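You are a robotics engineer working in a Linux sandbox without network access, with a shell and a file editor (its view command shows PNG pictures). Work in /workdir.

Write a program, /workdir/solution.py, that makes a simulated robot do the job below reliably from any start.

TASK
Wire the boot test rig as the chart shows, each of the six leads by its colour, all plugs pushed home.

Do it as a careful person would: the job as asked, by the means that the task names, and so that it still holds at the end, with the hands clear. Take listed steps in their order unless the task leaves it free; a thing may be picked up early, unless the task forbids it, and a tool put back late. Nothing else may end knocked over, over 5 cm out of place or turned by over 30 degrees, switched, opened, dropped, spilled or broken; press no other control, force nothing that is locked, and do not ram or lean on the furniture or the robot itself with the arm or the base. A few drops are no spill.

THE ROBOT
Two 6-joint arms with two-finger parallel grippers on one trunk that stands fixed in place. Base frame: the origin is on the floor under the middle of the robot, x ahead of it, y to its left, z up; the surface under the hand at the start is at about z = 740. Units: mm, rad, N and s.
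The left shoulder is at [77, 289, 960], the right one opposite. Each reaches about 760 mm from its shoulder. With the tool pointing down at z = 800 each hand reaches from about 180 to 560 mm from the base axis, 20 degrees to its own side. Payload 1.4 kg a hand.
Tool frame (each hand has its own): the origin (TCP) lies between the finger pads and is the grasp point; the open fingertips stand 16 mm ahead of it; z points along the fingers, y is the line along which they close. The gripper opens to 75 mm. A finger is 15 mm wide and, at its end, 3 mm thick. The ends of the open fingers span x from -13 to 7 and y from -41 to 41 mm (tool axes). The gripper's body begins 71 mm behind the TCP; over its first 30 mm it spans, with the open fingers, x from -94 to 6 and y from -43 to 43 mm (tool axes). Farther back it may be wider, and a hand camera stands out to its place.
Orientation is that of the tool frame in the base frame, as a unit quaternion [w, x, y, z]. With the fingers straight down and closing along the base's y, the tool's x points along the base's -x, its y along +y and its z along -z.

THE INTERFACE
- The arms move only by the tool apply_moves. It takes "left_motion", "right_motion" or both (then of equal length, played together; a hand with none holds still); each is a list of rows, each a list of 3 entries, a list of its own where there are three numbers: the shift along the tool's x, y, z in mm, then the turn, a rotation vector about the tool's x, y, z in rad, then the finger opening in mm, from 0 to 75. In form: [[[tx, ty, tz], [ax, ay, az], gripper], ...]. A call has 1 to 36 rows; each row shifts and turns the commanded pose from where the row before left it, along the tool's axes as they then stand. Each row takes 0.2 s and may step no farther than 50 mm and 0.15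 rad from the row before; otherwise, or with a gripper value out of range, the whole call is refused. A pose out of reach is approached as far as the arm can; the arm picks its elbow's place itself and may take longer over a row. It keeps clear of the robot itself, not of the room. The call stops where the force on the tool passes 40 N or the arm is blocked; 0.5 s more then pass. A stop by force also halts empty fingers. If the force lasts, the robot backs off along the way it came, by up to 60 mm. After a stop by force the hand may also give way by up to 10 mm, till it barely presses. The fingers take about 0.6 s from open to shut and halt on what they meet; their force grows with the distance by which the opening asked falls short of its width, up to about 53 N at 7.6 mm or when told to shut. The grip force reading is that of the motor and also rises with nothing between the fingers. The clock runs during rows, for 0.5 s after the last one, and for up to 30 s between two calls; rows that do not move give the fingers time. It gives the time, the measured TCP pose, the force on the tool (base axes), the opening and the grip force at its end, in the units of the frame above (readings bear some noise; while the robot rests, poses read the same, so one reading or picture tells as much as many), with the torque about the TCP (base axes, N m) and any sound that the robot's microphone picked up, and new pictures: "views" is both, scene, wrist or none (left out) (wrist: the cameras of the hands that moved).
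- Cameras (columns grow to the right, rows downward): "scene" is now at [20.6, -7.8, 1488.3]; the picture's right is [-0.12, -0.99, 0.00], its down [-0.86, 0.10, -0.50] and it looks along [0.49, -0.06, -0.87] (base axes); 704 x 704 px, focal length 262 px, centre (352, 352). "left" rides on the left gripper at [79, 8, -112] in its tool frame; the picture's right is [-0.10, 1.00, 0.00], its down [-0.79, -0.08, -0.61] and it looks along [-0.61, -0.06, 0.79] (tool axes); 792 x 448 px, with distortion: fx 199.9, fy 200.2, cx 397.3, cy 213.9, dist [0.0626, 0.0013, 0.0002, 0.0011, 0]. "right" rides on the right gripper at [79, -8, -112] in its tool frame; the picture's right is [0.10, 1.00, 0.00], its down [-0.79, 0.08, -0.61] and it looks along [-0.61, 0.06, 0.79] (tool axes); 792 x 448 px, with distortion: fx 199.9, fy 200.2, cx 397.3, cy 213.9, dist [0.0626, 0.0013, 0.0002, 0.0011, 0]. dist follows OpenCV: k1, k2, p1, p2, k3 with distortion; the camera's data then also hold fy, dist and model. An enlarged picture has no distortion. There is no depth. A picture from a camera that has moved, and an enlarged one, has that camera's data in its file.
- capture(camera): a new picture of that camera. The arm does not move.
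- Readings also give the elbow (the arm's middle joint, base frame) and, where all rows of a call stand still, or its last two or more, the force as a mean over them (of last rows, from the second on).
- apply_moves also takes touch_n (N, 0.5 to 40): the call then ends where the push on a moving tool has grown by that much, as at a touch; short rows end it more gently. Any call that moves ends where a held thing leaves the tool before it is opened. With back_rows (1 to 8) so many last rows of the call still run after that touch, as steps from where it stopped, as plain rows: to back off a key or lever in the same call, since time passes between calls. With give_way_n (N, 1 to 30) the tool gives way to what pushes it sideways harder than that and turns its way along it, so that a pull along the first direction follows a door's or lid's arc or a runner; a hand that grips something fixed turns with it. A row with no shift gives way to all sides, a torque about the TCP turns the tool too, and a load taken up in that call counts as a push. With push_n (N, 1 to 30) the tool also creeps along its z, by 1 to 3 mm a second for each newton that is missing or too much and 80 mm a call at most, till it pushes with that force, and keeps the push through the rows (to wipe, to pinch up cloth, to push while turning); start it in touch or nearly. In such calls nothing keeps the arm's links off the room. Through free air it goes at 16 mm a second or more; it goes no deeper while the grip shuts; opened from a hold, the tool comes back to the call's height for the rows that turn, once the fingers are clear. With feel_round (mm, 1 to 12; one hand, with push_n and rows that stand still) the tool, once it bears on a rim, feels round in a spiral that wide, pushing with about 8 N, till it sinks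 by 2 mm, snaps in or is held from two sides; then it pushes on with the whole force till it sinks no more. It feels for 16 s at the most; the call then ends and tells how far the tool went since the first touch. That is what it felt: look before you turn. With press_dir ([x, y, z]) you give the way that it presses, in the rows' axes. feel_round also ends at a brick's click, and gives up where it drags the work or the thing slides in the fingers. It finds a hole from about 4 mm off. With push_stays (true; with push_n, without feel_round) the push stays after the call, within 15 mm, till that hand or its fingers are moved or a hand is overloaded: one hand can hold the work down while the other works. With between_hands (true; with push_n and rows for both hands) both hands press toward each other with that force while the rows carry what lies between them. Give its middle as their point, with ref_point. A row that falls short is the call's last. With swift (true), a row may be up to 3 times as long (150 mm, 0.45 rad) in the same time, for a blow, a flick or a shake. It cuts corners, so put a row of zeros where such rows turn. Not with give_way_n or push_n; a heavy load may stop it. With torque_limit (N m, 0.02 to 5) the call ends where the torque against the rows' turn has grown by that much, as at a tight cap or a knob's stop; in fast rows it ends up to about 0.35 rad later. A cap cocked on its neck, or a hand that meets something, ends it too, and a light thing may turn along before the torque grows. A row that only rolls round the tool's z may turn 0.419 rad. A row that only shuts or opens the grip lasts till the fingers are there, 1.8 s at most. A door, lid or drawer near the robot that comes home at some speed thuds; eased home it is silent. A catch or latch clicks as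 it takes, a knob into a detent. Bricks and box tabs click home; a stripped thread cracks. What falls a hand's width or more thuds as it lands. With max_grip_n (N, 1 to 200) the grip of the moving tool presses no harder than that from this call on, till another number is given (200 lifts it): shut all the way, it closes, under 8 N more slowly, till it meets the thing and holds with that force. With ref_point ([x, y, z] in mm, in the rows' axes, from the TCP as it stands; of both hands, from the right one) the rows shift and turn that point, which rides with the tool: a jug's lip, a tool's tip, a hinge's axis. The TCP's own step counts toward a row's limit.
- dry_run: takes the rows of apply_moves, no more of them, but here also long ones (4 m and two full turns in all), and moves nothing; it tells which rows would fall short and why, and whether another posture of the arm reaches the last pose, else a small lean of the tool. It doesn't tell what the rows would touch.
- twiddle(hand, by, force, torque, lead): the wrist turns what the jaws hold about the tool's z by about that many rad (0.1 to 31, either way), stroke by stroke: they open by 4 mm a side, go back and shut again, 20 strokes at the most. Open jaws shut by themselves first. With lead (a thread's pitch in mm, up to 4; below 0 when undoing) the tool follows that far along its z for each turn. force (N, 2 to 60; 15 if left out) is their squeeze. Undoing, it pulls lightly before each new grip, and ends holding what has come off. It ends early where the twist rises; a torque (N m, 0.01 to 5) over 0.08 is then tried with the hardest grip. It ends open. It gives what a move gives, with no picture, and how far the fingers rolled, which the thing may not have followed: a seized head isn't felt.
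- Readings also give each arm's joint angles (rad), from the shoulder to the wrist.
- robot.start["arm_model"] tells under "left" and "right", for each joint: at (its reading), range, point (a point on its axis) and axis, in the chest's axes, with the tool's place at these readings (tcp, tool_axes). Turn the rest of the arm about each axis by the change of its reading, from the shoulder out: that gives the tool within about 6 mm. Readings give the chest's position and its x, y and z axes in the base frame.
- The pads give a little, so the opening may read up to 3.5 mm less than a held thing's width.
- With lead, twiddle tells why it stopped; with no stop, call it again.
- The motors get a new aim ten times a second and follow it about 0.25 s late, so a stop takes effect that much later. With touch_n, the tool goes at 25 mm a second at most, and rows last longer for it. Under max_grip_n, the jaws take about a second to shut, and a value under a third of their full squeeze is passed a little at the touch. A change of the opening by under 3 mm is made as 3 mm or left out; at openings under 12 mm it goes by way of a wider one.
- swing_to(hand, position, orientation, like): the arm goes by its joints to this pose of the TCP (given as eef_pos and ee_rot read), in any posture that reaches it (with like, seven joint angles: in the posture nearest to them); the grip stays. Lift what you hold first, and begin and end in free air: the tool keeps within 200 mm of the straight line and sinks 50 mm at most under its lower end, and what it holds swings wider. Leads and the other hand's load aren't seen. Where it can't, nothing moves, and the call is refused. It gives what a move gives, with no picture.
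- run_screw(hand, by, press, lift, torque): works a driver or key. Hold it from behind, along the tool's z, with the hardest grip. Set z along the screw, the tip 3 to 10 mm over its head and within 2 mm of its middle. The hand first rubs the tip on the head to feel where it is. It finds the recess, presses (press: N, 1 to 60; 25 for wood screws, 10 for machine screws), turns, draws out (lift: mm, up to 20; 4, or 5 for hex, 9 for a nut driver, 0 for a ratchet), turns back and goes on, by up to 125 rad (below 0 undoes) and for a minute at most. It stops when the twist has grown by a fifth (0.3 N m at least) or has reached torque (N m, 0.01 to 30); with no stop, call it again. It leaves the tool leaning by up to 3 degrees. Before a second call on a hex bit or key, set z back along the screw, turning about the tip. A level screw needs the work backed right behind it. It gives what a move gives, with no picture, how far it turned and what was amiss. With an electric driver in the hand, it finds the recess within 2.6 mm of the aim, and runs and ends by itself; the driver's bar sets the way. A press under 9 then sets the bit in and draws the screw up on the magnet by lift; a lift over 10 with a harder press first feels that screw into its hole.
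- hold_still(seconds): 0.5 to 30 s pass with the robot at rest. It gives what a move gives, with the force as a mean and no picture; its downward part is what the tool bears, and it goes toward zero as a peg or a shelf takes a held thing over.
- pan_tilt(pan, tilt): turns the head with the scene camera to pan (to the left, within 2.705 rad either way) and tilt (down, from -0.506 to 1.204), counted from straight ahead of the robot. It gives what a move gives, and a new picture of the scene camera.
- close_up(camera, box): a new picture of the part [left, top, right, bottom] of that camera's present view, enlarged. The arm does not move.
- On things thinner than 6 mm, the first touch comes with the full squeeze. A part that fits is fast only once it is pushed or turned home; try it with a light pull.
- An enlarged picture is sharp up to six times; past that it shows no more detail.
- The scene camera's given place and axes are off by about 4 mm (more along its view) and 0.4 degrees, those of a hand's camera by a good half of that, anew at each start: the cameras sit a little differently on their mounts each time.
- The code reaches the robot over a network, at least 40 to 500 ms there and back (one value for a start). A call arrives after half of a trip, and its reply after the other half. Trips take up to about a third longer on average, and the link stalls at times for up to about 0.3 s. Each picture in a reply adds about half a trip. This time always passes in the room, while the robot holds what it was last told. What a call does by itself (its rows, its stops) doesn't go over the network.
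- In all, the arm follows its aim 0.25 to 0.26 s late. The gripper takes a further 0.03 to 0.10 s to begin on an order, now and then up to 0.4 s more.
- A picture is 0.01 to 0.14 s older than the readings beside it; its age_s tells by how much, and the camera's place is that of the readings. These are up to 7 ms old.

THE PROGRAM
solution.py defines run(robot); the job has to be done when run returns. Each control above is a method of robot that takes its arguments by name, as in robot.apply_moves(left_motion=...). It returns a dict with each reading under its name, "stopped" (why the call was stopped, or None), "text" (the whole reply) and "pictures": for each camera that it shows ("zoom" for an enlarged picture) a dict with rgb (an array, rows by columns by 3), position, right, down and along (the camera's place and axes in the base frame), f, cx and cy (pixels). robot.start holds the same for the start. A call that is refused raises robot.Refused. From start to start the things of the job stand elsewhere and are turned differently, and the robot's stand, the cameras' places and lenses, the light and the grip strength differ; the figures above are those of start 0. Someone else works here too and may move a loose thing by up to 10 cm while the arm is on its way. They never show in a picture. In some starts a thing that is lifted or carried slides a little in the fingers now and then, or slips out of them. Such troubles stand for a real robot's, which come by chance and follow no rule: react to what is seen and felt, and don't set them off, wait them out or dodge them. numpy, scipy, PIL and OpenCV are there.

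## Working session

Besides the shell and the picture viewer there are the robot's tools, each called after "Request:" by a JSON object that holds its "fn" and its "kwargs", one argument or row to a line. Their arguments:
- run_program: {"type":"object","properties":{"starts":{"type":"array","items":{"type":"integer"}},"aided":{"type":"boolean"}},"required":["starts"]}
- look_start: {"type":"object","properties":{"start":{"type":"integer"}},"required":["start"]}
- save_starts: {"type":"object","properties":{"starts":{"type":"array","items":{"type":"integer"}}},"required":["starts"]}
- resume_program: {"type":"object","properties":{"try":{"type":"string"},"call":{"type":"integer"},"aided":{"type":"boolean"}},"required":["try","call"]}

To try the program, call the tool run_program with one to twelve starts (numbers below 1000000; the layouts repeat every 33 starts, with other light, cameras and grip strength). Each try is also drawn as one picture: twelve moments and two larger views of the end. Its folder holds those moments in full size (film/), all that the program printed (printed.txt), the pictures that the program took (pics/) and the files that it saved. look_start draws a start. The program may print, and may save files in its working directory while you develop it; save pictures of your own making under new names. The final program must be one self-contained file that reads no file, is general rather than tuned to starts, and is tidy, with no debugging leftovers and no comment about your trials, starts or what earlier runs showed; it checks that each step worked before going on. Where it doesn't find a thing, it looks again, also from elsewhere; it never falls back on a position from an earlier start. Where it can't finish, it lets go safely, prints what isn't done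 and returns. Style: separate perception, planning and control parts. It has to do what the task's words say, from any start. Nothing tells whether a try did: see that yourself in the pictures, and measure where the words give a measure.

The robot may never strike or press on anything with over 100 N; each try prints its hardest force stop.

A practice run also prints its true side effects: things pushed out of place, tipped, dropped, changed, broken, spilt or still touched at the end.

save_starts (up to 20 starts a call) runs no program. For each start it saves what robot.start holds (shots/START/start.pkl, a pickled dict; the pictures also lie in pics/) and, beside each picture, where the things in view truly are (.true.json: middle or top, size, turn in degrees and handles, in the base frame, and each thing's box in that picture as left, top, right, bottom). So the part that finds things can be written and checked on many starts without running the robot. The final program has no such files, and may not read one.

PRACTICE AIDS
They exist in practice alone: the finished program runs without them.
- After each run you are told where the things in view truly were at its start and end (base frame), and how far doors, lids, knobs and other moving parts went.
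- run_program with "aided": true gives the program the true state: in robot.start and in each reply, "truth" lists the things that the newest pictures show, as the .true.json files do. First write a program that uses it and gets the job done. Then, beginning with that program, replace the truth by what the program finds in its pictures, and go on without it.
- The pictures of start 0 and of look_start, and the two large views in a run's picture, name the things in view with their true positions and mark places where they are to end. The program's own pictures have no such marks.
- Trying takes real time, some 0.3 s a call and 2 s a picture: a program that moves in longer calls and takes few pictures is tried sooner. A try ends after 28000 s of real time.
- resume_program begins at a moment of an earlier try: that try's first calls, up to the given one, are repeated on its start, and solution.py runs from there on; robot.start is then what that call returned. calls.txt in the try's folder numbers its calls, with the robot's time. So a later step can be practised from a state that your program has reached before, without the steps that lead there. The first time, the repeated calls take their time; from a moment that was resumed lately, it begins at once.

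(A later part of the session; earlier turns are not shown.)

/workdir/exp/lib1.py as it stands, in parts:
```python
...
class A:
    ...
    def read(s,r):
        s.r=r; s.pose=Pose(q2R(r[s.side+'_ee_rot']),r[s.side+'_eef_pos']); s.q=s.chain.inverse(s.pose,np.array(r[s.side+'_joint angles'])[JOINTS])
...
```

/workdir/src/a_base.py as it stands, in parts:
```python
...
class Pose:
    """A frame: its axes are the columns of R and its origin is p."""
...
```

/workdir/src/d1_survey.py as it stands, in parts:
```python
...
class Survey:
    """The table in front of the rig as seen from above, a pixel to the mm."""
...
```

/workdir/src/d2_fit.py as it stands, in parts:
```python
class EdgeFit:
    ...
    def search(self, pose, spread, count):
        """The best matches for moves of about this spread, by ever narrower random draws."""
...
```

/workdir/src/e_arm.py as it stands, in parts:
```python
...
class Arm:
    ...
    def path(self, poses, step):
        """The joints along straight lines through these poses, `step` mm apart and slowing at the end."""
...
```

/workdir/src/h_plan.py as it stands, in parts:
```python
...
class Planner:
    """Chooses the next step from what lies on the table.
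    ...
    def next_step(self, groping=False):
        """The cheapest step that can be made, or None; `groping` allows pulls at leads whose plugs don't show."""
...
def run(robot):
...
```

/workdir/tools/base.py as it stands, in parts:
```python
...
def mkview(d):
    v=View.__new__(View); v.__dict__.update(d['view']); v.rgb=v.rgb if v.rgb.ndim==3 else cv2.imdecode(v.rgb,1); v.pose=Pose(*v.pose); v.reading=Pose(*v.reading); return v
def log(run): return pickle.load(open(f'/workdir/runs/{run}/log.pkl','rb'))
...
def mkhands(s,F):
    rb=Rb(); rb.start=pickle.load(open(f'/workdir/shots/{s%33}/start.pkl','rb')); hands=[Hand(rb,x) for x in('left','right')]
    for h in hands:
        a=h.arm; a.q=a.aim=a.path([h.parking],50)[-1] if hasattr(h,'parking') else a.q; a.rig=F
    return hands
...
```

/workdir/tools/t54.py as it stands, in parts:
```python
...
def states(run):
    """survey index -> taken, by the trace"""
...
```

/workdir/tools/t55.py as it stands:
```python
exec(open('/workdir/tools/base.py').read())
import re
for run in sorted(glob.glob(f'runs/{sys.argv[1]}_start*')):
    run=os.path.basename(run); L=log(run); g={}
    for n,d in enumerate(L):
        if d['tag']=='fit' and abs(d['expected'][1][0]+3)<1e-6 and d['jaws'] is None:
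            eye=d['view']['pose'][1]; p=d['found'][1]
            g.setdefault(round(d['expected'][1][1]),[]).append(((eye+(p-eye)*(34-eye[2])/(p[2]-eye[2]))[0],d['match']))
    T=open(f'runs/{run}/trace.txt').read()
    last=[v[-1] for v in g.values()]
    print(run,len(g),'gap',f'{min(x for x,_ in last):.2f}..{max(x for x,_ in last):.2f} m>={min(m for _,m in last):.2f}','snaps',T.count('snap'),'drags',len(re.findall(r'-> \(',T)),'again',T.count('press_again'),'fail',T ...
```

```bash
cd /workdir && cat tools/base.py && nproc && cat > tools/t61.py <<'EOF'
exec(open('tools/t54.py').read().split("if __name__")[0])
from multiprocessing import Pool
def work(run):
    L=log(run); out=[]
    T=open(f'runs/{run}/trace.txt').read().splitlines()
    nxt={}
    for i,l in enumerate(T):
        m=re.match(r'survey#(\d+)',l)
        if m and i+1<len(T) and T[i+1].startswith('== '): nxt[int(m[1])]=T[i+1]
    hands=mkhands(int(run.split('start')[1])%33,Pose(*L[0]['rig']))
    for n,taken in states(run).items():
        if n not in nxt or ' at [' not in nxt[n]: continue
        S=Survey([mkview(d) for d in L[n:n+2]],taken)
        P=Planner(hands,S,taken,[]); st=P.next_step()
        old=nxt[n].split('->')[1].strip()
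        r=np.linalg.norm(st.retreat) if st else 0
        if st is None or st.socket!=old or st.cost>6: out.append(f'{run}:{n} old {nxt[n][3:9]} {old[:14]} {re.search("cost (.*?) ",nxt[n])[1]} | new '+(f'{st.plug.lead.name} {st.socket} {st.cost:.1f} r{r:.0f}' if st else 'None'))
    return out
if __name__=='__main__':
    runs=[os.path.basename(r) for r in sorted(glob.glob(f'runs/{sys.argv[1]}_start*'))]
    with Pool(4) as p:
        for o in p.map(work,runs): print('\n'.join(o))
EOF
time OMP_NUM_THREADS=1 OPENBLAS_NUM_THREADS=1 timeout 560 python3 tools/t61.py 021
```

```text
import pickle,sys,time,json,glob,os
exec(''.join(open(f).read() for f in sorted(glob.glob('/workdir/src/*.py'))))
np.set_printoptions(precision=2,suppress=True,linewidth=200)
def load(p):
    c=json.load(open(p+'.json')); c['rgb']=cv2.imread(p+'.png')[...,::-1].copy(); return c
def save(im,name='m',gain=1): cv2.imwrite(f'/workdir/view/{name}.png',np.clip(np.asarray(im,float)[...,::-1]*gain,0,255).astype(np.uint8))
def tile(ims,cols):
    H=max(i.shape[0] for i in ims);W=max(i.shape[1] for i in ims); M=np.zeros(((len(ims)+cols-1)//cols*H,cols*W,3),np.float32)
    for k,im in enumerate(ims): M[k//cols*H:k//cols*H+im.shape[0],k%cols*W:k%cols*W+im.shape[1]]=im
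    return M
def mkview(d):
    v=View.__new__(View); v.__dict__.update(d['view']); v.rgb=v.rgb if v.rgb.ndim==3 else cv2.imdecode(v.rgb,1); v.pose=Pose(*v.pose); v.reading=Pose(*v.reading); return v
def log(run): return pickle.load(open(f'/workdir/runs/{run}/log.pkl','rb'))
def truth(s):
    seen={}
    for c in('scene','left','right'):
        for t in json.load(open(f'/workdir/shots/{s}/pics/000_{c}.true.json'))['things']:
            if 'plug' in t['name']: seen[tuple(t['centre'])]=t
    return list(seen.values())
S12=[0, 6, 10, 14, 15, 18, 21, 22, 25, 28, 29, 30]
def drawfit(v,sh,pose,k=2,half=130,gain=1.3):
    E=EdgeFit(v,sh); pieces,n=E._pieces(pose,2); px=v.project(pose.apply(pieces)); c=v.project(pose.apply(MIDDLE))
    M=np.float32([[k,0,k*(half-c[0])],[0,k,k*(half*1.3-c[1])]])
    im=np.clip(cv2.warpAffine(v.rgb,M,(2*half*k,int(2.6*half*k)),flags=cv2.INTER_CUBIC)*gain,0,255).astype(np.uint8)
    for a,b in px@M[:,:2].T+M[:,2]: cv2.line(im,tuple((a*16).astype(int).tolist()),tuple((b*16).astype(int).tolist()),(255,0,255),1,cv2.LINE_AA,4)
    return im
LD={l.name:l for l in LEADS}
class Rb: pass
def mkhands(s,F):
    rb=Rb(); rb.start=pickle.load(open(f'/workdir/shots/{s%33}/start.pkl','rb')); hands=[Hand(rb,x) for x in('left','right')]
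    for h in hands:
        a=h.arm; a.q=a.aim=a.path([h.parking],50)[-1] if hasattr(h,'parking') else a.q; a.rig=F
    return hands
def mkmap(L):
    M=RigMap.__new__(RigMap); M.faces=L[0]['faces']; M.rays={}; return M
def shadow(d,v):
    w=Wrist.__new__(Wrist); w.arm=Rb(); w.arm.width=d['width']; w.mount=Pose(*d['mount']); return w._own_shadow(v)
SHN={'banana':BANANA,'barrel':BARREL,'jack':JACK,'usb':USB}
def topview(vs):
    grid=sheet(Survey.CORNER,-EX,-EY,round(60-TABLE_FRONT),round(TABLE_LEFT-TABLE_RIGHT+20)); rgb=np.zeros(grid.shape,np.float32)
    for v in vs:
        c,i=v.sample(grid); rgb[i]=c[i]
    return rgb
2
021_start34:98 old yellow boot IN+ 1.08 | new yellow ammeter COM 1.1 r0
021_start34:128 old green  speaker IN 1.73 | new blue fixture DATA 2.2 r0

021_start36:71 old red at supply + 1.09 | new black boot IN- 1.2 r0

021_start41:173 old white  (array([-164.3 10.44 | new white None 10.4 r15
021_start41:177 old white  (array([-149.7 11.29 | new white None 10.4 r0
021_start42:156 old black  boot IN- 1.28 | new black supply - 1.4 r0


021_start55:180 old yellow (array([-148.4 10.95 | new yellow None 10.9 r15
021_start58:18 old black  supply - 1.17 | new yellow ammeter COM 1.2 r0
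021_start58:81 old yellow ammeter COM 1.07 | new blue flash USB 1.1 r0

021_start63:100 old blue a fixture DATA 1.01 | new red supply + 1.2 r0
021_start63:190 old blue a (array([-149.5 9.42 | new blue None 9.4 r30
real	2m22.460s
user	4m33.019s
sys	0m1.563s
```

Request:
{"fn": "run_program", "kwargs": {
  "starts": [37,39,73,43,44,45,46,49,50,52,53,56]
}}

```text
start 37: the program ran to its end; ended at 835 s after 392 calls; force stops 0; side effects: none; picture: runs/022_start37/film.png
truly, at the start (base frame, mm): red lead middle [364.0, 517.0, 742.0]; red plug middle [462.0, 521.0, 746.0], turned -105.0 degrees; red plug middle [446.0, 463.0, 746.0], turned -105.0 degrees; black lead middle [383.0, 314.0, 742.0]; black plug middle [458.0, 378.0, 746.0], turned -68.0 degrees; black plug middle [480.0, 322.0, 746.0], turned -68.0 degrees; yellow lead middle [378.0, 159.0, 742.0]; yellow plug middle [440.0, 236.0, 746.0], turned -56.0 degrees; yellow plug middle [473.0, 186.0, 746.0], turned -56.0 degrees; white lead middle [346.0, 55.0, 742.0]; white plug middle [424.0, 109.0, 746.0], turned -74.0 degrees; white plug middle [441.0, 52.0, 746.0], turned -74.0 degrees; blue lead middle [343.0, -125.0, 742.0]; blue plug middle [421.0, -70.0, 744.0], turned -73.0 degrees; blue plug middle [438.0, -128.0, 744.0], turned -73.0 degrees; green lead middle [373.0, -260.0, 742.0]
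truly, at the end (base frame, mm): red lead middle [445.0, 387.0, 759.0]; red plug middle [532.0, 455.0, 774.0], turned -90.0 degrees; red plug middle [532.0, 324.0, 774.0], turned -90.0 degrees; black lead middle [455.0, 307.0, 760.0]; black plug middle [532.0, 405.0, 774.0], turned -90.0 degrees; black plug middle [532.0, 208.0, 774.0], turned -90.0 degrees; yellow lead middle [443.0, 216.0, 758.0]; yellow plug middle [532.0, 276.0, 774.0], turned -90.0 degrees; yellow plug middle [532.0, 160.0, 774.0], turned -90.0 degrees; white lead middle [440.0, 80.0, 758.0]; white plug middle [529.0, 112.0, 774.0], turned -91.0 degrees; white plug middle [529.0, 47.0, 774.0], turned -90.0 degrees; blue lead middle [444.0, -70.0, 758.0]; blue plug middle [528.0, -5.0, 774.0], turned -90.0 degrees; blue plug middle [528.0, -135.0, 774.0], turned -90.0 degrees; green lead middle [448.0, -141.0, 761.0]
The left hand stops: the plug doesn't show between the fingers.
The left hand stops: nothing is between the fingers.
All twelve plugs are home.

start 39: the program ran to its end; ended at 722 s after 362 calls; force stops 1, the hardest at 40 N; side effects: none; picture: runs/022_start39/film.png
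truly, at the start (base frame, mm): red lead middle [280.0, 244.0, 742.0]; red plug middle [376.0, 263.0, 746.0], turned -96.0 degrees; red plug middle [370.0, 204.0, 746.0], turned -96.0 degrees; black lead middle [315.0, 97.0, 743.0]; black plug middle [397.0, 151.0, 746.0], turned -74.0 degrees; black plug middle [414.0, 93.0, 746.0], turned -75.0 degrees; yellow lead middle [398.0, 91.0, 742.0]; yellow plug middle [495.0, 100.0, 746.0], turned -102.0 degrees; yellow plug middle [482.0, 42.0, 746.0], turned -102.0 degrees; white lead middle [318.0, -104.0, 742.0]; white plug middle [402.0, -59.0, 746.0], turned -80.0 degrees; white plug middle [413.0, -118.0, 746.0], turned -80.0 degrees; blue lead middle [354.0, -202.0, 742.0]; blue plug middle [446.0, -177.0, 744.0], turned -93.0 degrees; blue plug middle [443.0, -237.0, 744.0], turned -93.0 degrees; green lead middle [376.0, -313.0, 742.0]
truly, at the end (base frame, mm): red lead middle [444.0, 240.0, 758.0]; red plug middle [532.0, 305.0, 774.0], turned -90.0 degrees; red plug middle [532.0, 174.0, 774.0], turned -90.0 degrees; black lead middle [455.0, 155.0, 761.0]; black plug middle [532.0, 255.0, 774.0], turned -91.0 degrees; black plug middle [532.0, 58.0, 774.0], turned -90.0 degrees; yellow lead middle [443.0, 67.0, 757.0]; yellow plug middle [532.0, 126.0, 774.0], turned -90.0 degrees; yellow plug middle [532.0, 10.0, 774.0], turned -90.0 degrees; white lead middle [440.0, -72.0, 758.0]; white plug middle [529.0, -38.0, 774.0], turned -90.0 degrees; white plug middle [529.0, -103.0, 774.0], turned -90.0 degrees; blue lead middle [444.0, -220.0, 758.0]; blue plug middle [528.0, -155.0, 774.0], turned -90.0 degrees; blue plug middle [528.0, -285.0, 774.0], turned -91.0 degrees; green lead middle [448.0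, -291.0, 762.0]
The left hand stops: something is in the fingers' way.
The left hand stops: stopped in row 5 (left hand): the force on the tool passed its limit at 40 N (the readings are from after the stop); the commanded pose is now the measured one.
All twelve plugs are home.

start 73: the program ran to its end; ended at 790 s after 325 calls; force stops 0; side effects: none; picture: runs/022_start73/film.png
truly, at the start (base frame, mm): red lead middle [328.0, 341.0, 742.0]; red plug middle [421.0, 373.0, 746.0], turned -89.0 degrees; red plug middle [422.0, 313.0, 746.0], turned -88.0 degrees; black lead middle [273.0, 270.0, 742.0]; black plug middle [367.0, 261.0, 746.0], turned -113.0 degrees; black plug middle [354.0, 212.0, 746.0], turned -112.0 degrees; yellow lead middle [344.0, 87.0, 742.0]; yellow plug middle [441.0, 105.0, 746.0], turned -97.0 degrees; yellow plug middle [433.0, 46.0, 746.0], turned -97.0 degrees; white lead middle [331.0, -49.0, 742.0]; white plug middle [420.0, -14.0, 746.0], turned -87.0 degrees; white plug middle [423.0, -74.0, 746.0], turned -87.0 degrees; blue lead middle [278.0, -133.0, 742.0]; blue plug middle [372.0, -145.0, 744.0], turned -116.0 degrees; blue plug middle [346.0, -199.0, 744.0], turned -116.0 degrees; green lead middle [229.0, -359.0, 742.0]
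truly, at the end (base frame, mm): red lead middle [394.0, 290.0, 759.0]; red plug middle [482.0, 355.0, 774.0], turned -90.0 degrees; red plug middle [482.0, 224.0, 774.0], turned -90.0 degrees; black lead middle [405.0, 207.0, 761.0]; black plug middle [482.0, 305.0, 774.0], turned -90.0 degrees; black plug middle [482.0, 108.0, 774.0], turned -90.0 degrees; yellow lead middle [393.0, 118.0, 757.0]; yellow plug middle [482.0, 176.0, 774.0], turned -90.0 degrees; yellow plug middle [482.0, 60.0, 774.0], turned -90.0 degrees; white lead middle [390.0, -21.0, 758.0]; white plug middle [479.0, 12.0, 774.0], turned -90.0 degrees; white plug middle [479.0, -53.0, 774.0], turned -90.0 degrees; blue lead middle [394.0, -170.0, 758.0]; blue plug middle [478.0, -105.0, 774.0], turned -89.0 degrees; blue plug middle [478.0, -235.0, 774.0], turned -90.0 degrees; green lead middle [398.0, -241.0, 761.0]
All twelve plugs are home.

start 43: the program ran to its end; ended at 763 s after 369 calls; force stops 0; side effects: none; picture: runs/022_start43/film.png
truly, at the start (base frame, mm): red lead middle [255.0, 233.0, 742.0]; red plug middle [347.0, 268.0, 746.0], turned -87.0 degrees; red plug middle [350.0, 208.0, 746.0], turned -87.0 degrees; black lead middle [405.0, 268.0, 742.0]; black plug middle [491.0, 305.0, 746.0], turned -85.0 degrees; black plug middle [496.0, 245.0, 746.0], turned -85.0 degrees; yellow lead middle [318.0, 75.0, 742.0]; yellow plug middle [416.0, 67.0, 746.0], turned -112.0 degrees; yellow plug middle [393.0, 12.0, 746.0], turned -112.0 degrees; white lead middle [334.0, -74.0, 742.0]; white plug middle [428.0, -57.0, 746.0], turned -99.0 degrees; white plug middle [419.0, -116.0, 746.0], turned -99.0 degrees; blue lead middle [384.0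, -144.0, 742.0]; blue plug middle [483.0, -153.0, 744.0], turned -126.0 degrees; blue plug middle [448.0, -202.0, 744.0], turned -126.0 degrees; green lead middle [348.0, -307.0, 742.0]
truly, at the end (base frame, mm): red lead middle [444.0, 289.0, 758.0]; red plug middle [532.0, 355.0, 774.0], turned -90.0 degrees; red plug middle [532.0, 224.0, 774.0], turned -90.0 degrees; black lead middle [457.0, 208.0, 759.0]; black plug middle [532.0, 305.0, 774.0], turned -90.0 degrees; black plug middle [532.0, 108.0, 774.0], turned -90.0 degrees; yellow lead middle [443.0, 120.0, 758.0]; yellow plug middle [532.0, 176.0, 774.0], turned -90.0 degrees; yellow plug middle [532.0, 60.0, 774.0], turned -90.0 degrees; white lead middle [440.0, -20.0, 758.0]; white plug middle [529.0, 12.0, 774.0], turned -90.0 degrees; white plug middle [529.0, -53.0, 774.0], turned -90.0 degrees; blue lead middle [446.0, -181.0, 758.0]; blue plug middle [528.0, -105.0, 774.0], turned -90.0 degrees; blue plug middle [528.0, -235.0, 774.0], turned -90.0 degrees; green lead middle [449.0, -235.0, 762.0]
All twelve plugs are home.

start 44: the program ran to its end; ended at 654 s after 332 calls; force stops 0; side effects: none; picture: runs/022_start44/film.png
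truly, at the start (base frame, mm): red lead middle [386.0, 331.0, 742.0]; red plug middle [481.0, 354.0, 746.0], turned -94.0 degrees; red plug middle [476.0, 294.0, 746.0], turned -94.0 degrees; black lead middle [374.0, 209.0, 742.0]; black plug middle [471.0, 226.0, 746.0], turned -98.0 degrees; black plug middle [462.0, 167.0, 746.0], turned -98.0 degrees; yellow lead middle [329.0, 71.0, 742.0]; yellow plug middle [425.0, 92.0, 746.0], turned -95.0 degrees; yellow plug middle [419.0, 32.0, 746.0], turned -95.0 degrees; white lead middle [371.0, -97.0, 742.0]; white plug middle [461.0, -66.0, 746.0], turned -89.0 degrees; white plug middle [462.0, -126.0, 746.0], turned -89.0 degrees; blue lead middle [327.0, -207.0, 742.0]; blue plug middle [422.0, -220.0, 744.0], turned -116.0 degrees; blue plug middle [395.0, -274.0, 744.0], turned -116.0 degrees; green lead middle [257.0, -367.0, 742.0]
truly, at the end (base frame, mm): red lead middle [444.0, 238.0, 760.0]; red plug middle [532.0, 305.0, 774.0], turned -90.0 degrees; red plug middle [532.0, 174.0, 774.0], turned -90.0 degrees; black lead middle [454.0, 157.0, 762.0]; black plug middle [532.0, 255.0, 774.0], turned -90.0 degrees; black plug middle [532.0, 58.0, 774.0], turned -90.0 degrees; yellow lead middle [443.0, 68.0, 757.0]; yellow plug middle [532.0, 126.0, 774.0], turned -90.0 degrees; yellow plug middle [532.0, 10.0, 774.0], turned -90.0 degrees; white lead middle [440.0, -72.0, 758.0]; white plug middle [529.0, -38.0, 774.0], turned -89.0 degrees; white plug middle [529.0, -103.0, 774.0], turned -90.0 degrees; blue lead middle [444.0, -220.0, 758.0]; blue plug middle [528.0, -155.0, 774.0], turned -90.0 degrees; blue plug middle [528.0, -285.0, 774.0], turned -90.0 degrees; green lead middle [448.0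, -291.0, 761.0]
All twelve plugs are home.

start 45: the program ran to its end; ended at 670 s after 338 calls; force stops 0; side effects: none; picture: runs/022_start45/film.png
truly, at the start (base frame, mm): red lead middle [328.0, 279.0, 742.0]; red plug middle [403.0, 342.0, 746.0], turned -68.0 degrees; red plug middle [425.0, 286.0, 746.0], turned -68.0 degrees; black lead middle [308.0, 115.0, 743.0]; black plug middle [398.0, 153.0, 746.0], turned -84.0 degrees; black plug middle [403.0, 95.0, 746.0], turned -85.0 degrees; yellow lead middle [360.0, 45.0, 742.0]; yellow plug middle [456.0, 27.0, 746.0], turned -118.0 degrees; yellow plug middle [428.0, -26.0, 746.0], turned -118.0 degrees; white lead middle [341.0, -148.0, 743.0]; white plug middle [416.0, -88.0, 746.0], turned -69.0 degrees; white plug middle [436.0, -144.0, 747.0], turned -71.0 degrees; blue lead middle [359.0, -182.0, 743.0]; blue plug middle [453.0, -202.0, 744.0], turned -121.0 degrees; blue plug middle [421.0, -253.0, 744.0], turned -119.0 degrees; green lead middle [354.0, -372.0, 742.0]
truly, at the end (base frame, mm): red lead middle [444.0, 239.0, 758.0]; red plug middle [532.0, 305.0, 774.0], turned -90.0 degrees; red plug middle [532.0, 174.0, 774.0], turned -90.0 degrees; black lead middle [457.0, 156.0, 756.0]; black plug middle [532.0, 255.0, 774.0], turned -90.0 degrees; black plug middle [532.0, 58.0, 774.0], turned -90.0 degrees; yellow lead middle [443.0, 69.0, 758.0]; yellow plug middle [532.0, 126.0, 774.0], turned -90.0 degrees; yellow plug middle [532.0, 10.0, 774.0], turned -90.0 degrees; white lead middle [447.0, -96.0, 759.0]; white plug middle [529.0, -38.0, 774.0], turned -90.0 degrees; white plug middle [529.0, -103.0, 774.0], turned -90.0 degrees; blue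 lead middle [448.0, -201.0, 762.0]; blue plug middle [528.0, -155.0, 774.0], turned -90.0 degrees; blue plug middle [528.0, -285.0, 774.0], turned -91.0 degrees; green lead middle [448.0, -290.0, 763.0]
All twelve plugs are home.

start 46: the program ran to its end; ended at 741 s after 329 calls; force stops 0; side effects: none; picture: runs/022_start46/film.png
truly, at the start (base frame, mm): red lead middle [396.0, 427.0, 742.0]; red plug middle [481.0, 477.0, 746.0], turned -77.0 degrees; red plug middle [494.0, 418.0, 746.0], turned -77.0 degrees; black lead middle [384.0, 280.0, 742.0]; black plug middle [477.0, 313.0, 746.0], turned -88.0 degrees; black plug middle [479.0, 253.0, 746.0], turned -88.0 degrees; yellow lead middle [311.0, 121.0, 742.0]; yellow plug middle [407.0, 137.0, 746.0], turned -98.0 degrees; yellow plug middle [399.0, 78.0, 746.0], turned -98.0 degrees; white lead middle [346.0, 4.0, 743.0]; white plug middle [435.0, -33.0, 746.0], turned -130.0 degrees; white plug middle [394.0, -79.0, 746.0], turned -132.0 degrees; blue lead middle [390.0, -69.0, 742.0]; blue plug middle [482.0, -94.0, 744.0], turned -123.0 degrees; blue plug middle [449.0, -144.0, 744.0], turned -123.0 degrees; green lead middle [335.0, -313.0, 742.0]
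truly, at the end (base frame, mm): red lead middle [444.0, 339.0, 758.0]; red plug middle [532.0, 405.0, 774.0], turned -90.0 degrees; red plug middle [532.0, 274.0, 774.0], turned -90.0 degrees; black lead middle [455.0, 257.0, 759.0]; black plug middle [532.0, 355.0, 774.0], turned -90.0 degrees; black plug middle [532.0, 158.0, 774.0], turned -90.0 degrees; yellow lead middle [443.0, 168.0, 757.0]; yellow plug middle [532.0, 226.0, 774.0], turned -90.0 degrees; yellow plug middle [532.0, 110.0, 774.0], turned -90.0 degrees; white lead middle [473.0, 73.0, 763.0]; white plug middle [529.0, 62.0, 774.0], turned -90.0 degrees; white plug middle [529.0, -3.0, 774.0], turned -91.0 degrees; blue lead middle [444.0, -120.0, 758.0]; blue plug middle [528.0, -56.0, 774.0], turned -89.0 degrees; blue plug middle [528.0, -185.0, 774.0], turned -90.0 degrees; green lead middle [448.0, -191.0, 761.0]
All twelve plugs are home.

start 49: the program ran to its end; ended at 639 s after 328 calls; force stops 0; side effects: none; picture: runs/022_start49/film.png
truly, at the start (base frame, mm): red lead middle [311.0, 238.0, 742.0]; red plug middle [393.0, 292.0, 746.0], turned -75.0 degrees; red plug middle [409.0, 234.0, 746.0], turned -75.0 degrees; black lead middle [376.0, 133.0, 742.0]; black plug middle [471.0, 157.0, 746.0], turned -94.0 degrees; black plug middle [467.0, 97.0, 746.0], turned -94.0 degrees; yellow lead middle [333.0, -8.0, 742.0]; yellow plug middle [418.0, 41.0, 746.0], turned -78.0 degrees; yellow plug middle [431.0, -18.0, 746.0], turned -78.0 degrees; white lead middle [393.0, -186.0, 742.0]; white plug middle [460.0, -118.0, 746.0], turned -62.0 degrees; white plug middle [487.0, -171.0, 746.0], turned -63.0 degrees; blue lead middle [357.0,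 -239.0, 744.0]; blue plug middle [452.0, -232.0, 745.0], turned -105.0 degrees; blue plug middle [437.0, -291.0, 744.0], turned -104.0 degrees; green lead middle [393.0, -386.0, 742.0]
truly, at the end (base frame, mm): red lead middle [444.0, 239.0, 758.0]; red plug middle [532.0, 305.0, 774.0], turned -90.0 degrees; red plug middle [532.0, 174.0, 774.0], turned -90.0 degrees; black lead middle [455.0, 157.0, 760.0]; black plug middle [532.0, 255.0, 774.0], turned -90.0 degrees; black plug middle [532.0, 58.0, 774.0], turned -90.0 degrees; yellow lead middle [443.0, 68.0, 758.0]; yellow plug middle [532.0, 126.0, 774.0], turned -90.0 degrees; yellow plug middle [532.0, 10.0, 774.0], turned -90.0 degrees; white lead middle [440.0, -71.0, 758.0]; white plug middle [529.0, -38.0, 774.0], turned -90.0 degrees; white plug middle [529.0, -103.0, 774.0], turned -90.0 degrees; blue lead middle [444.0, -220.0, 758.0]; blue plug middle [528.0, -156.0, 774.0], turned -89.0 degrees; blue plug middle [528.0, -285.0, 774.0], turned -90.0 degrees; green lead middle [448.0, -291.0, 761.0]
All twelve plugs are home.

start 50: the program ran to its end; ended at 790 s after 366 calls; force stops 0; side effects: none; picture: runs/022_start50/film.png
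truly, at the start (base frame, mm): red lead middle [280.0, 303.0, 742.0]; red plug middle [373.0, 334.0, 746.0], turned -89.0 degrees; red plug middle [373.0, 274.0, 746.0], turned -89.0 degrees; black lead middle [387.0, 158.0, 742.0]; black plug middle [466.0, 215.0, 746.0], turned -72.0 degrees; black plug middle [485.0, 158.0, 746.0], turned -72.0 degrees; yellow lead middle [314.0, 78.0, 742.0]; yellow plug middle [409.0, 55.0, 746.0], turned -121.0 degrees; yellow plug middle [378.0, 4.0, 746.0], turned -121.0 degrees; white lead middle [357.0, -54.0, 742.0]; white plug middle [452.0, -43.0, 746.0], turned -102.0 degrees; white plug middle [440.0, -102.0, 746.0], turned -102.0 degrees; blue lead middle [391.0, -169.0, 742.0]; blue plug middle [486.0, -177.0, 744.0], turned -114.0 degrees; blue plug middle [462.0, -232.0, 744.0], turned -114.0 degrees; green lead middle [328.0, -307.0, 742.0]
truly, at the end (base frame, mm): red lead middle [444.0, 289.0, 758.0]; red plug middle [532.0, 355.0, 774.0], turned -90.0 degrees; red plug middle [532.0, 224.0, 774.0], turned -90.0 degrees; black lead middle [456.0, 207.0, 757.0]; black plug middle [532.0, 305.0, 774.0], turned -90.0 degrees; black plug middle [532.0, 108.0, 774.0], turned -90.0 degrees; yellow lead middle [444.0, 122.0, 758.0]; yellow plug middle [532.0, 176.0, 774.0], turned -90.0 degrees; yellow plug middle [532.0, 60.0, 774.0], turned -90.0 degrees; white lead middle [440.0, -20.0, 759.0]; white plug middle [529.0, 12.0, 774.0], turned -90.0 degrees; white plug middle [529.0, -53.0, 774.0], turned -90.0 degrees; blue lead middle [444.0, -170.0, 759.0]; blue plug middle [528.0, -105.0, 774.0], turned -90.0 degrees; blue plug middle [528.0, -235.0, 774.0], turned -91.0 degrees; green lead middle [448.0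, -241.0, 762.0]
The right hand stops: the plug doesn't show between the fingers.
All twelve plugs are home.

start 52: the program ran to its end; ended at 675 s after 334 calls; force stops 0; side effects: none; picture: runs/022_start52/film.png
truly, at the start (base frame, mm): red lead middle [298.0, 292.0, 742.0]; red plug middle [393.0, 317.0, 746.0], turned -93.0 degrees; red plug middle [390.0, 257.0, 746.0], turned -93.0 degrees; black lead middle [242.0, 161.0, 742.0]; black plug middle [340.0, 159.0, 746.0], turned -109.0 degrees; black plug middle [320.0, 102.0, 746.0], turned -109.0 degrees; yellow lead middle [259.0, 4.0, 742.0]; yellow plug middle [342.0, 56.0, 746.0], turned -75.0 degrees; yellow plug middle [357.0, -2.0, 746.0], turned -75.0 degrees; white lead middle [349.0, -69.0, 742.0]; white plug middle [438.0, -36.0, 746.0], turned -88.0 degrees; white plug middle [440.0, -96.0, 746.0], turned -88.0 degrees; blue lead middle [249.0, -257.0, 742.0]; blue plug middle [327.0, -201.0, 744.0], turned -73.0 degrees; blue plug middle [345.0, -259.0, 744.0], turned -73.0 degrees; green lead middle [353.0, -387.0, 742.0]
truly, at the end (base frame, mm): red lead middle [394.0, 239.0, 757.0]; red plug middle [482.0, 305.0, 774.0], turned -90.0 degrees; red plug middle [482.0, 174.0, 774.0], turned -90.0 degrees; black lead middle [404.0, 157.0, 762.0]; black plug middle [482.0, 255.0, 774.0], turned -90.0 degrees; black plug middle [482.0, 58.0, 774.0], turned -90.0 degrees; yellow lead middle [393.0, 66.0, 758.0]; yellow plug middle [482.0, 126.0, 774.0], turned -90.0 degrees; yellow plug middle [482.0, 10.0, 774.0], turned -90.0 degrees; white lead middle [390.0, -71.0, 758.0]; white plug middle [479.0, -38.0, 774.0], turned -90.0 degrees; white plug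 middle [479.0, -103.0, 774.0], turned -90.0 degrees; blue lead middle [394.0, -220.0, 758.0]; blue plug middle [478.0, -155.0, 774.0], turned -90.0 degrees; blue plug middle [478.0, -285.0, 774.0], turned -90.0 degrees; green lead middle [399.0, -289.0, 760.0]
All twelve plugs are home.

start 53: the program ran to its end; ended at 838 s after 364 calls; force stops 0; side effects: none; picture: runs/022_start53/film.png
truly, at the start (base frame, mm): red lead middle [315.0, 291.0, 742.0]; red plug middle [386.0, 358.0, 746.0], turned -64.0 degrees; red plug middle [412.0, 304.0, 746.0], turned -64.0 degrees; black lead middle [350.0, 140.0, 742.0]; black plug middle [428.0, 200.0, 746.0], turned -71.0 degrees; black plug middle [448.0, 143.0, 746.0], turned -71.0 degrees; yellow lead middle [356.0, -1.0, 744.0]; yellow plug middle [431.0, 76.0, 746.0], turned -57.0 degrees; yellow plug middle [441.0, 16.0, 746.0], turned -54.0 degrees; white lead middle [392.0, -64.0, 743.0]; white plug middle [475.0, -38.0, 746.0], turned -95.0 degrees; white plug middle [490.0, -88.0, 746.0], turned -89.0 degrees; blue lead middle [375.0, -189.0, 744.0]; blue plug middle [454.0, -131.0, 744.0], turned -73.0 degrees; blue plug middle [466.0, -190.0, 744.0], turned -70.0 degrees; green lead middle [384.0, -264.0, 744.0]
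truly, at the end (base frame, mm): red lead middle [444.0, 289.0, 758.0]; red plug middle [532.0, 355.0, 774.0], turned -90.0 degrees; red plug middle [532.0, 224.0, 774.0], turned -90.0 degrees; black lead middle [457.0, 205.0, 756.0]; black plug middle [532.0, 305.0, 774.0], turned -90.0 degrees; black plug middle [532.0, 108.0, 774.0], turned -90.0 degrees; yellow lead middle [444.0, 107.0, 760.0]; yellow plug middle [532.0, 176.0, 774.0], turned -90.0 degrees; yellow plug middle [532.0, 60.0, 774.0], turned -90.0 degrees; white lead middle [450.0, 9.0, 760.0]; white plug middle [529.0, 12.0, 774.0], turned -90.0 degrees; white plug middle [529.0, -53.0, 774.0], turned -90.0 degrees; blue lead middle [443.0, -178.0, 764.0]; blue plug middle [528.0, -106.0, 774.0], turned -89.0 degrees; blue plug middle [528.0, -235.0, 774.0], turned -90.0 degrees; green lead middle [430.0, -277.0, 759.0]
Not seen to be home: fixture AUDIO

start 56: the program ran to its end; ended at 714 s after 352 calls; force stops 0; side effects: none; picture: runs/022_start56/film.png
truly, at the start (base frame, mm): red lead middle [333.0, 386.0, 742.0]; red plug middle [430.0, 372.0, 746.0], turned -116.0 degrees; red plug middle [404.0, 318.0, 746.0], turned -116.0 degrees; black lead middle [322.0, 204.0, 742.0]; black plug middle [415.0, 236.0, 746.0], turned -89.0 degrees; black plug middle [416.0, 176.0, 746.0], turned -89.0 degrees; yellow lead middle [371.0, 93.0, 742.0]; yellow plug middle [469.0, 94.0, 746.0], turned -107.0 degrees; yellow plug middle [451.0, 37.0, 746.0], turned -107.0 degrees; white lead middle [336.0, -89.0, 742.0]; white plug middle [428.0, -65.0, 746.0], turned -94.0 degrees; white plug middle [424.0, -125.0, 746.0], turned -94.0 degrees; blue lead middle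 [394.0, -204.0, 742.0]; blue plug middle [486.0, -194.0, 744.0], turned -97.0 degrees; blue plug middle [478.0, -254.0, 744.0], turned -97.0 degrees; green lead middle [318.0, -306.0, 742.0]
truly, at the end (base frame, mm): red lead middle [443.0, 289.0, 760.0]; red plug middle [532.0, 355.0, 774.0], turned -90.0 degrees; red plug middle [532.0, 224.0, 774.0], turned -90.0 degrees; black lead middle [454.0, 208.0, 762.0]; black plug middle [532.0, 305.0, 774.0], turned -90.0 degrees; black plug middle [532.0, 108.0, 774.0], turned -90.0 degrees; yellow lead middle [443.0, 118.0, 757.0]; yellow plug middle [532.0, 176.0, 774.0], turned -90.0 degrees; yellow plug middle [532.0, 60.0, 774.0], turned -90.0 degrees; white lead middle [441.0, -16.0, 759.0]; white plug middle [529.0, 12.0, 774.0], turned -90.0 degrees; white plug middle [529.0, -53.0, 774.0], turned -90.0 degrees; blue lead middle [444.0, -164.0, 758.0]; blue plug middle [528.0, -105.0, 774.0], turned -89.0 degrees; blue plug middle [528.0, -235.0, 774.0], turned -90.0 degrees; green lead middle [448.0, -241.0, 762.0]
All twelve plugs are home.
```

```bash
cd /workdir && python3 tools/t55.py 022; for s in 53 39 37 50; do echo "--- $s"; grep -E "^(==|  FAILED)" runs/022_start$s/trace.txt | cut -c1-150; done
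```

```text
022_start37 12 gap -0.38..0.26 m>=0.76 snaps 15 drags 4 again 0 fail 2 blocked 6 lost 6 ease 22 other set()
022_start39 12 gap -0.41..0.02 m>=0.82 snaps 13 drags 0 again 0 fail 2 blocked 2 lost 4 ease 20 other set()
022_start43 12 gap -0.39..0.01 m>=0.84 snaps 13 drags 4 again 0 fail 0 blocked 2 lost 4 ease 21 other set()
022_start44 12 gap -0.27..0.10 m>=0.81 snaps 12 drags 0 again 0 fail 0 blocked 0 lost 3 ease 21 other set()
022_start45 12 gap -0.36..0.11 m>=0.81 snaps 15 drags 0 again 0 fail 0 blocked 6 lost 2 ease 25 other set()
022_start46 12 gap -0.32..0.11 m>=0.81 snaps 12 drags 0 again 0 fail 0 blocked 0 lost 2 ease 21 other set()
022_start49 12 gap -0.37..-0.02 m>=0.86 snaps 14 drags 0 again 0 fail 0 blocked 4 lost 2 ease 18 other set()
022_start50 12 gap -0.50..-0.01 m>=0.83 snaps 15 drags 1 again 0 fail 1 blocked 6 lost 1 ease 18 other set()
022_start52 12 gap -0.17..0.18 m>=0.84 snaps 12 drags 0 again 0 fail 0 blocked 6 lost 1 ease 24 other set()
022_start53 11 gap -0.40..0.07 m>=0.78 snaps 14 drags 4 again 0 fail 0 blocked 10 lost 0 ease 19 other set()
022_start56 12 gap -0.45..-0.05 m>=0.85 snaps 13 drags 2 again 0 fail 0 blocked 2 lost 4 ease 22 other set()
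022_start73 12 gap -0.44..0.14 m>=0.81 snaps 14 drags 0 again 0 fail 0 blocked 4 lost 3 ease 17 other set()
--- 53
== black at [-81.82 132.94] yaw 20 sc 1.04 left cost 0.76 tilt 30 back False -> boot IN-
== black at [-102.29  199.76] yaw 44 sc 0.98 left cost -0.39 tilt 30 back False -> supply -
== yellow at [-90.96   9.5 ] yaw 36 sc 1.04 left cost 0.84 tilt 30 back False -> boot IN+
== yellow at [-61.85 109.03] yaw 20 sc 1.04 left cost 0.00 tilt 30 back False -> ammeter COM
== white at [-30.75 -45.36] yaw -48 sc 1.02 left cost 0.76 tilt 30 back False -> boot OUT
== white at [-63.91 -83.67] yaw -44 sc 1.05 right cost -0.93 tilt 30 back False -> fixture POWER
== red at [-143.66  348.57] yaw 24 sc 1.02 left cost 1.17 tilt 30 back False -> supply +
== red at [-108.28  257.78] yaw -48 sc 0.97 left cost -0.22 tilt 30 back False -> ammeter A
== green at [ -58.37 -328.81] yaw -12 sc 1.07 right cost 1.53 tilt 30 back False -> speaker IN
== blue at [ -77.16 -139.67] yaw 32 sc 0.94 right cost 1.68 tilt 30 back False -> fixture DATA
== blue at [ -21.13 -189.58] yaw 32 sc 0.83 right cost 4.46 tilt 30 back False -> flash USB
== green at [-110.2  -320.53] yaw -33 sc 0.00 right cost 11.47 tilt 17 back False -> (array([-161.92, -339.25,    5.02]), -33)
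== green at [-120.3  -322.02] yaw -40 sc 0.00 right cost 13.66 tilt 0 back False -> (array([-172.46, -339.45,    5.02]), -40)
== green at [-114.41 -331.85] yaw -34 sc 0.00 right cost 16.47 tilt 17 back False -> (array([-161.88, -357.85,    5.02]), -34)
== green at [-108.17 -336.49] yaw -32 sc 0.00 right cost 15.27 tilt 0 back False -> (array([-153.06, -357.49,    5.02]), -32)
== overlook (-172,)
== inspect
--- 39
== blue at [ -81.47 -142.59] yaw -4 sc 1.01 right cost 0.72 tilt 30 back False -> fixture DATA
== blue at [ -79.52 -210.61] yaw -36 sc 1.02 right cost -0.75 tilt 30 back False -> flash USB
== white at [-113.79  -78.96] yaw 12 sc 1.08 right cost 0.94 tilt 30 back False -> fixture POWER
== white at [-123.2     9.23] yaw 56 sc 1.02 right cost -0.46 tilt 30 back False -> boot OUT
== green at [ -60.18 -309.57] yaw -32 sc 1.06 right cost 1.22 tilt 30 back False -> fixture AUDIO
== green at [ -95.   -362.12] yaw -60 sc 1.03 right cost -0.69 tilt 30 back False -> speaker IN
== red at [-153.34  296.3 ] yaw -8 sc 1.03 left cost 1.29 tilt 30 back False -> supply +
  FAILED Failed("something is in the fingers' way") 
== yellow at [-33.75 132.17] yaw -12 sc 1.03 left cost 1.42 tilt 30 back False -> ammeter COM
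== yellow at [-44.04  73.92] yaw -4 sc 1.02 left cost 0.06 tilt 30 back False -> boot IN+
== black at [-112.4   129.95] yaw 20 sc 1.04 left cost 0.97 tilt 30 back False -> boot IN-
== black at [-136.12  208.07] yaw 60 sc 0.95 left cost -0.21 tilt 30 back False -> supply -
== red at [-159.83  237.81] yaw -4 sc 1.03 left cost 1.72 tilt 30 back False -> ammeter A
  FAILED Halted('stopped in row 5 (left hand): the force on the tool passed its limit at 40 N (the readings are from after the stop); the commanded po
== red at [-153.38  296.27] yaw -8 sc 1.03 left cost 3.80 tilt 17 back False -> supply +
== red at [-165.45  221.11] yaw -76 sc 1.01 left cost 2.35 tilt 17 back False -> ammeter A
== inspect
--- 37
== yellow at [-57.45  78.57] yaw 32 sc 1.00 left cost 0.58 tilt 30 back False -> boot IN+
== white at [-85.49 -58.03] yaw 16 sc 1.08 left cost 0.72 tilt 30 back False -> fixture POWER
== white at [-97.79  10.34] yaw 36 sc 0.84 left cost -0.01 tilt 30 back False -> boot OUT
  FAILED Failed("the plug doesn't show between the fingers") 
== blue at [ -90.46 -237.94] yaw 16 sc 0.98 right cost 0.77 tilt 30 back False -> flash USB
== blue at [-106.05 -174.32] yaw 40 sc 0.96 right cost -0.51 tilt 30 back False -> fixture DATA
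== green at [ -59.82 -375.5 ] yaw 16 sc 1.05 right cost 0.60 tilt 30 back False -> speaker IN
== green at [ -41.33 -303.38] yaw -4 sc 1.05 right cost -0.37 tilt 30 back False -> fixture AUDIO
== yellow at [-99.25 131.77] yaw 56 sc 1.00 left cost 1.36 tilt 30 back False -> ammeter COM
== white at [-118.27    8.74] yaw 56 sc 1.06 left cost -0.12 tilt 30 back False -> boot OUT
== black at [-71.36 268.44] yaw 24 sc 0.99 left cost 0.64 tilt 30 back False -> supply -
== black at [-44.72 200.86] yaw -20 sc 0.87 left cost -0.54 tilt 30 back False -> boot IN-
== red at [-68.12 404.44] yaw -12 sc 0.90 left cost 1.30 tilt 17 back False -> supply +
== red at [-111.02  363.22] yaw -3 sc 0.00 left cost 10.36 tilt 17 back False -> (array([-163.59,  349.22,    6.06]), -3)
== red at [-97.9  306.93] yaw 21 sc 0.00 left cost 11.21 tilt 17 back False -> (array([-147.79,  283.79,    6.06]), 21)
  FAILED Failed('nothing is between the fingers') 
== red at [-102.21  373.59] yaw -10 sc 0.00 left cost 12.49 tilt 17 back False -> (array([-150.08,  347.59,    6.06]), -10)
== red at [-99.41 305.36] yaw 14 sc 0.00 left cost 14.01 tilt 0 back False -> (array([-151.59,  287.98,    6.06]), 14)
== red at [-58.83 289.7 ] yaw -4 sc 0.96 left cost 2.52 tilt 30 back False -> ammeter A
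== inspect
--- 50
== black at [-44.46 148.75] yaw 20 sc 1.01 left cost 0.61 tilt 30 back False -> boot IN-
== black at [-62.75 210.76] yaw 32 sc 1.00 left cost -0.66 tilt 30 back False -> supply -
== red at [-156.49  318.8 ] yaw 0 sc 1.02 left cost 1.28 tilt 30 back False -> supply +
== red at [-159.89  234.47] yaw -72 sc 1.00 left cost -0.19 tilt 30 back False -> ammeter A
== yellow at [-153.35  -18.7 ] yaw -32 sc 1.04 left cost 1.35 tilt 30 back False -> boot IN+
== white at [-73.82 -61.78] yaw -12 sc 1.08 right cost 0.99 tilt 30 back False -> boot OUT
== white at [ -86.93 -127.73] yaw -44 sc 1.06 right cost -0.63 tilt 30 back False -> fixture POWER
  FAILED Failed("the plug doesn't show between the fingers") 
== blue at [ -66.53 -253.7 ] yaw -24 sc 1.03 right cost 1.58 tilt 30 back False -> flash USB
== blue at [ -39.51 -198.16] yaw -8 sc 0.97 right cost 0.24 tilt 30 back False -> fixture DATA
== green at [-110.04 -358.53] yaw -4 sc 1.06 right cost 0.92 tilt 30 back False -> speaker IN
== green at [ -96.28 -265.  ] yaw 40 sc 1.02 right cost -0.40 tilt 30 back False -> fixture AUDIO
== white at [ -92.38 -131.03] yaw -52 sc 1.02 right cost 2.32 tilt 30 back False -> fixture POWER
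== yellow at [-104.46   81.44] yaw -15 sc 0.00 left cost 10.34 tilt 17 back False -> (array([-154.71,  103.79,    6.06]), -15)
== yellow at [-63.03  94.98] yaw 4 sc 1.03 left cost -0.04 tilt 30 back False -> ammeter COM
== inspect
```

View /workdir/runs/022_start53/film.png

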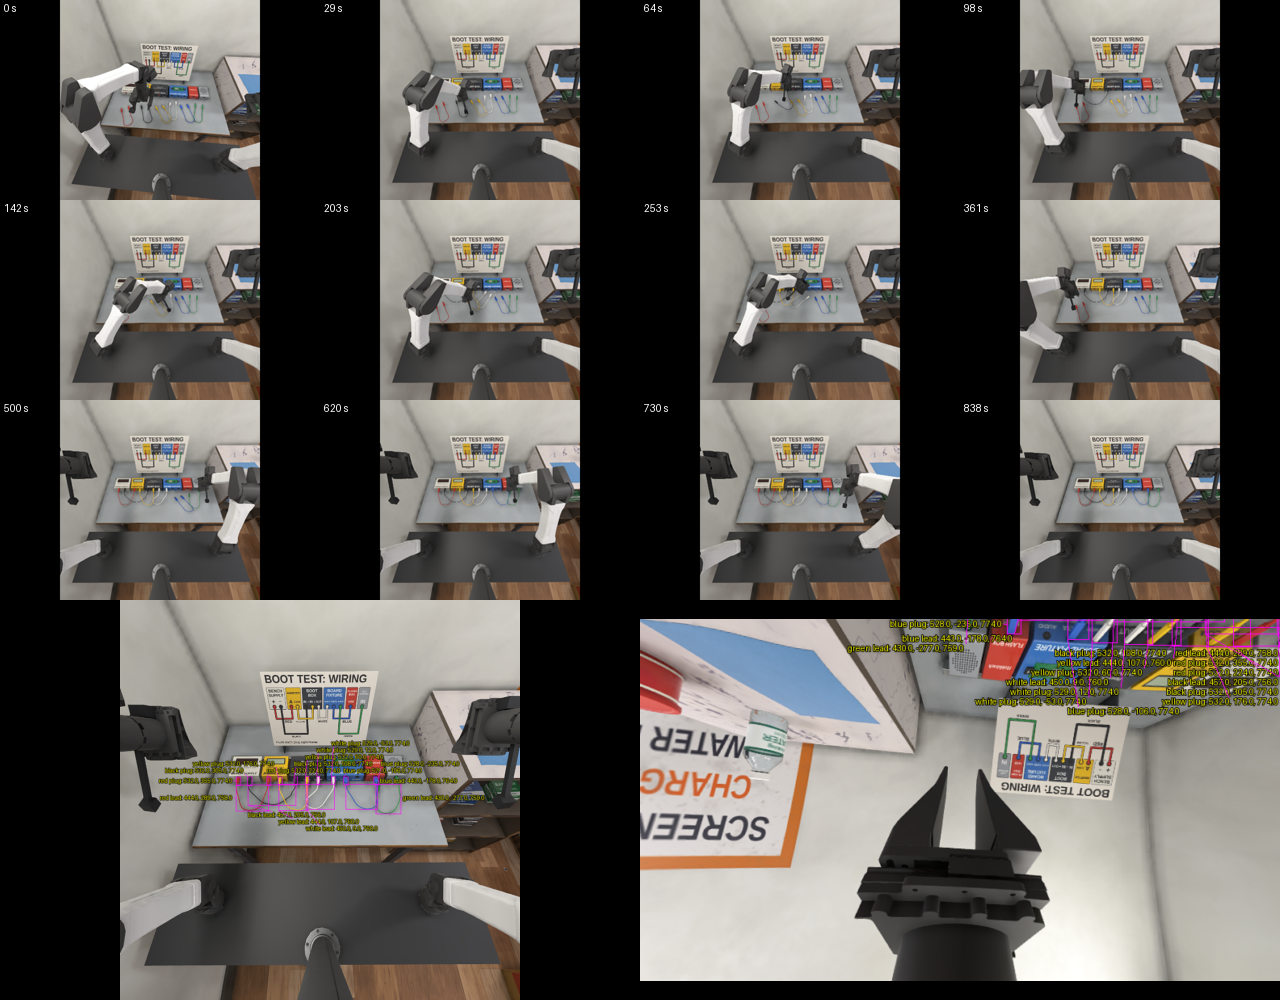

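```bash
cd /workdir && grep -E "^(survey|==)" runs/022_start53/trace.txt | cut -c1-220 | tail -26
```

```text
survey#65 red(-118,295,24;1.03) red(-144,349,24;1.02) bla(-107,140,-72;0.61) bla(-122,180,-104;0.58) yel(-121,129,-156;0.54) whi(-57,-94,-48;1.05) whi(-31,-45,-48;1.02) blu(-74,-142,16;0.98) blu(-63,-198,20;0.94) gre(-58
== white at [-30.75 -45.36] yaw -48 sc 1.02 left cost 0.76 tilt 30 back False -> boot OUT
survey#84 red(-118,295,24;1.03) red(-144,349,24;1.02) bla(-118,217,88;0.57) bla(-108,142,-72;0.55) yel(-121,134,-160;0.56) whi(-64,-84,-44;1.05) whi(-92,35,144;0.54) blu(-74,-142,16;0.98) blu(-63,-198,20;0.94) gre(-58,-3
== white at [-63.91 -83.67] yaw -44 sc 1.05 right cost -0.93 tilt 30 back False -> fixture POWER
survey#101 red(-118,295,24;1.03) red(-144,349,24;1.02) bla(-107,139,-72;0.62) bla(-118,217,88;0.58) yel(-121,128,-156;0.53) whi(-44,-1,-44;0.57) blu(-74,-142,16;0.98) blu(-63,-198,20;0.94) gre(-58,-329,-12;1.07) gre(-49,
== red at [-143.66  348.57] yaw 24 sc 1.02 left cost 1.17 tilt 30 back False -> supply +
survey#116 red(-108,258,-48;0.97) bla(-107,139,-72;0.62) bla(-123,184,-108;0.55) yel(-121,128,-156;0.53) whi(-44,-1,-44;0.57) blu(-74,-142,16;0.98) blu(-63,-198,20;0.94) gre(-58,-329,-12;1.07) gre(-49,-269,-8;1.06)
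== red at [-108.28  257.78] yaw -48 sc 0.97 left cost -0.22 tilt 30 back False -> ammeter A
survey#133 red(-132,236,168;0.60) red(-138,239,-80;0.59) bla(-112,227,80;0.64) bla(-107,139,-72;0.62) yel(-120,128,-156;0.53) whi(-44,-1,-44;0.58) blu(-74,-142,16;0.98) blu(-63,-198,20;0.94) gre(-58,-329,-12;1.07) gre(-4
== green at [ -58.37 -328.81] yaw -12 sc 1.07 right cost 1.53 tilt 30 back False -> speaker IN
survey#150 red(-132,236,168;0.60) red(-142,245,-88;0.59) bla(-112,227,80;0.64) bla(-105,139,-68;0.55) yel(-121,128,-156;0.53) whi(-44,-1,-44;0.58) blu(-77,-140,32;0.94) blu(-65,-191,44;0.92) gre(-30,-265,-8;1.07) gre(-17
== blue at [ -77.16 -139.67] yaw 32 sc 0.94 right cost 1.68 tilt 30 back False -> fixture DATA
survey#169 red(-132,236,168;0.60) red(-142,245,-88;0.59) bla(-112,228,80;0.63) bla(-107,139,-72;0.61) yel(-120,128,-156;0.53) whi(-44,-1,-44;0.57) blu(-21,-190,32;0.83) gre(-10,-259,-24;1.04)
== blue at [ -21.13 -189.58] yaw 32 sc 0.83 right cost 4.46 tilt 30 back False -> flash USB
survey#186 red(-132,236,168;0.60) red(-142,245,-88;0.59) bla(-112,227,80;0.64) bla(-105,139,-68;0.55) yel(-121,128,-156;0.53) whi(-44,-1,-44;0.58) gre(-8,-282,-24;1.07)
== green at [-110.2  -320.53] yaw -33 sc 0.00 right cost 11.47 tilt 17 back False -> (array([-161.92, -339.25,    5.02]), -33)
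survey#190 red(-132,236,168;0.60) red(-138,239,-80;0.59) red(-146,298,96;0.55) bla(-112,227,80;0.64) bla(-107,139,-72;0.62) yel(-121,128,-156;0.53) whi(-44,-1,-44;0.57) gre(-10,-283,-24;1.07)
== green at [-120.3  -322.02] yaw -40 sc 0.00 right cost 13.66 tilt 0 back False -> (array([-172.46, -339.45,    5.02]), -40)
survey#194 red(-132,236,168;0.60) red(-142,245,-88;0.59) bla(-112,227,80;0.63) bla(-105,139,-68;0.55) yel(-121,128,-156;0.53) whi(-44,-1,-44;0.57) gre(-21,-275,-20;1.07)
== green at [-114.41 -331.85] yaw -34 sc 0.00 right cost 16.47 tilt 17 back False -> (array([-161.88, -357.85,    5.02]), -34)
survey#198 red(-132,236,168;0.60) red(-142,245,-88;0.59) bla(-112,227,80;0.64) bla(-104,139,-68;0.54) yel(-121,128,-156;0.53) whi(-44,-1,-44;0.57) gre(-21,-272,-16;1.04)
== green at [-108.17 -336.49] yaw -32 sc 0.00 right cost 15.27 tilt 0 back False -> (array([-153.06, -357.49,    5.02]), -32)
survey#202 red(-132,236,168;0.60) red(-142,245,-88;0.59) bla(-112,227,80;0.63) bla(-107,139,-72;0.62) yel(-120,128,-156;0.53) whi(-44,-1,-44;0.57) gre(-25,-270,-16;1.00)
== overlook (-172,)
survey#205 red(-56,248,-160;0.50) yel(-114,144,-140;0.68) yel(-39,203,36;0.57) whi(-96,58,140;0.70) whi(-72,33,160;0.58) blu(-84,-254,172;0.60) gre(-26,-270,-12;0.85) gre(-74,-359,176;0.62)
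== inspect
```

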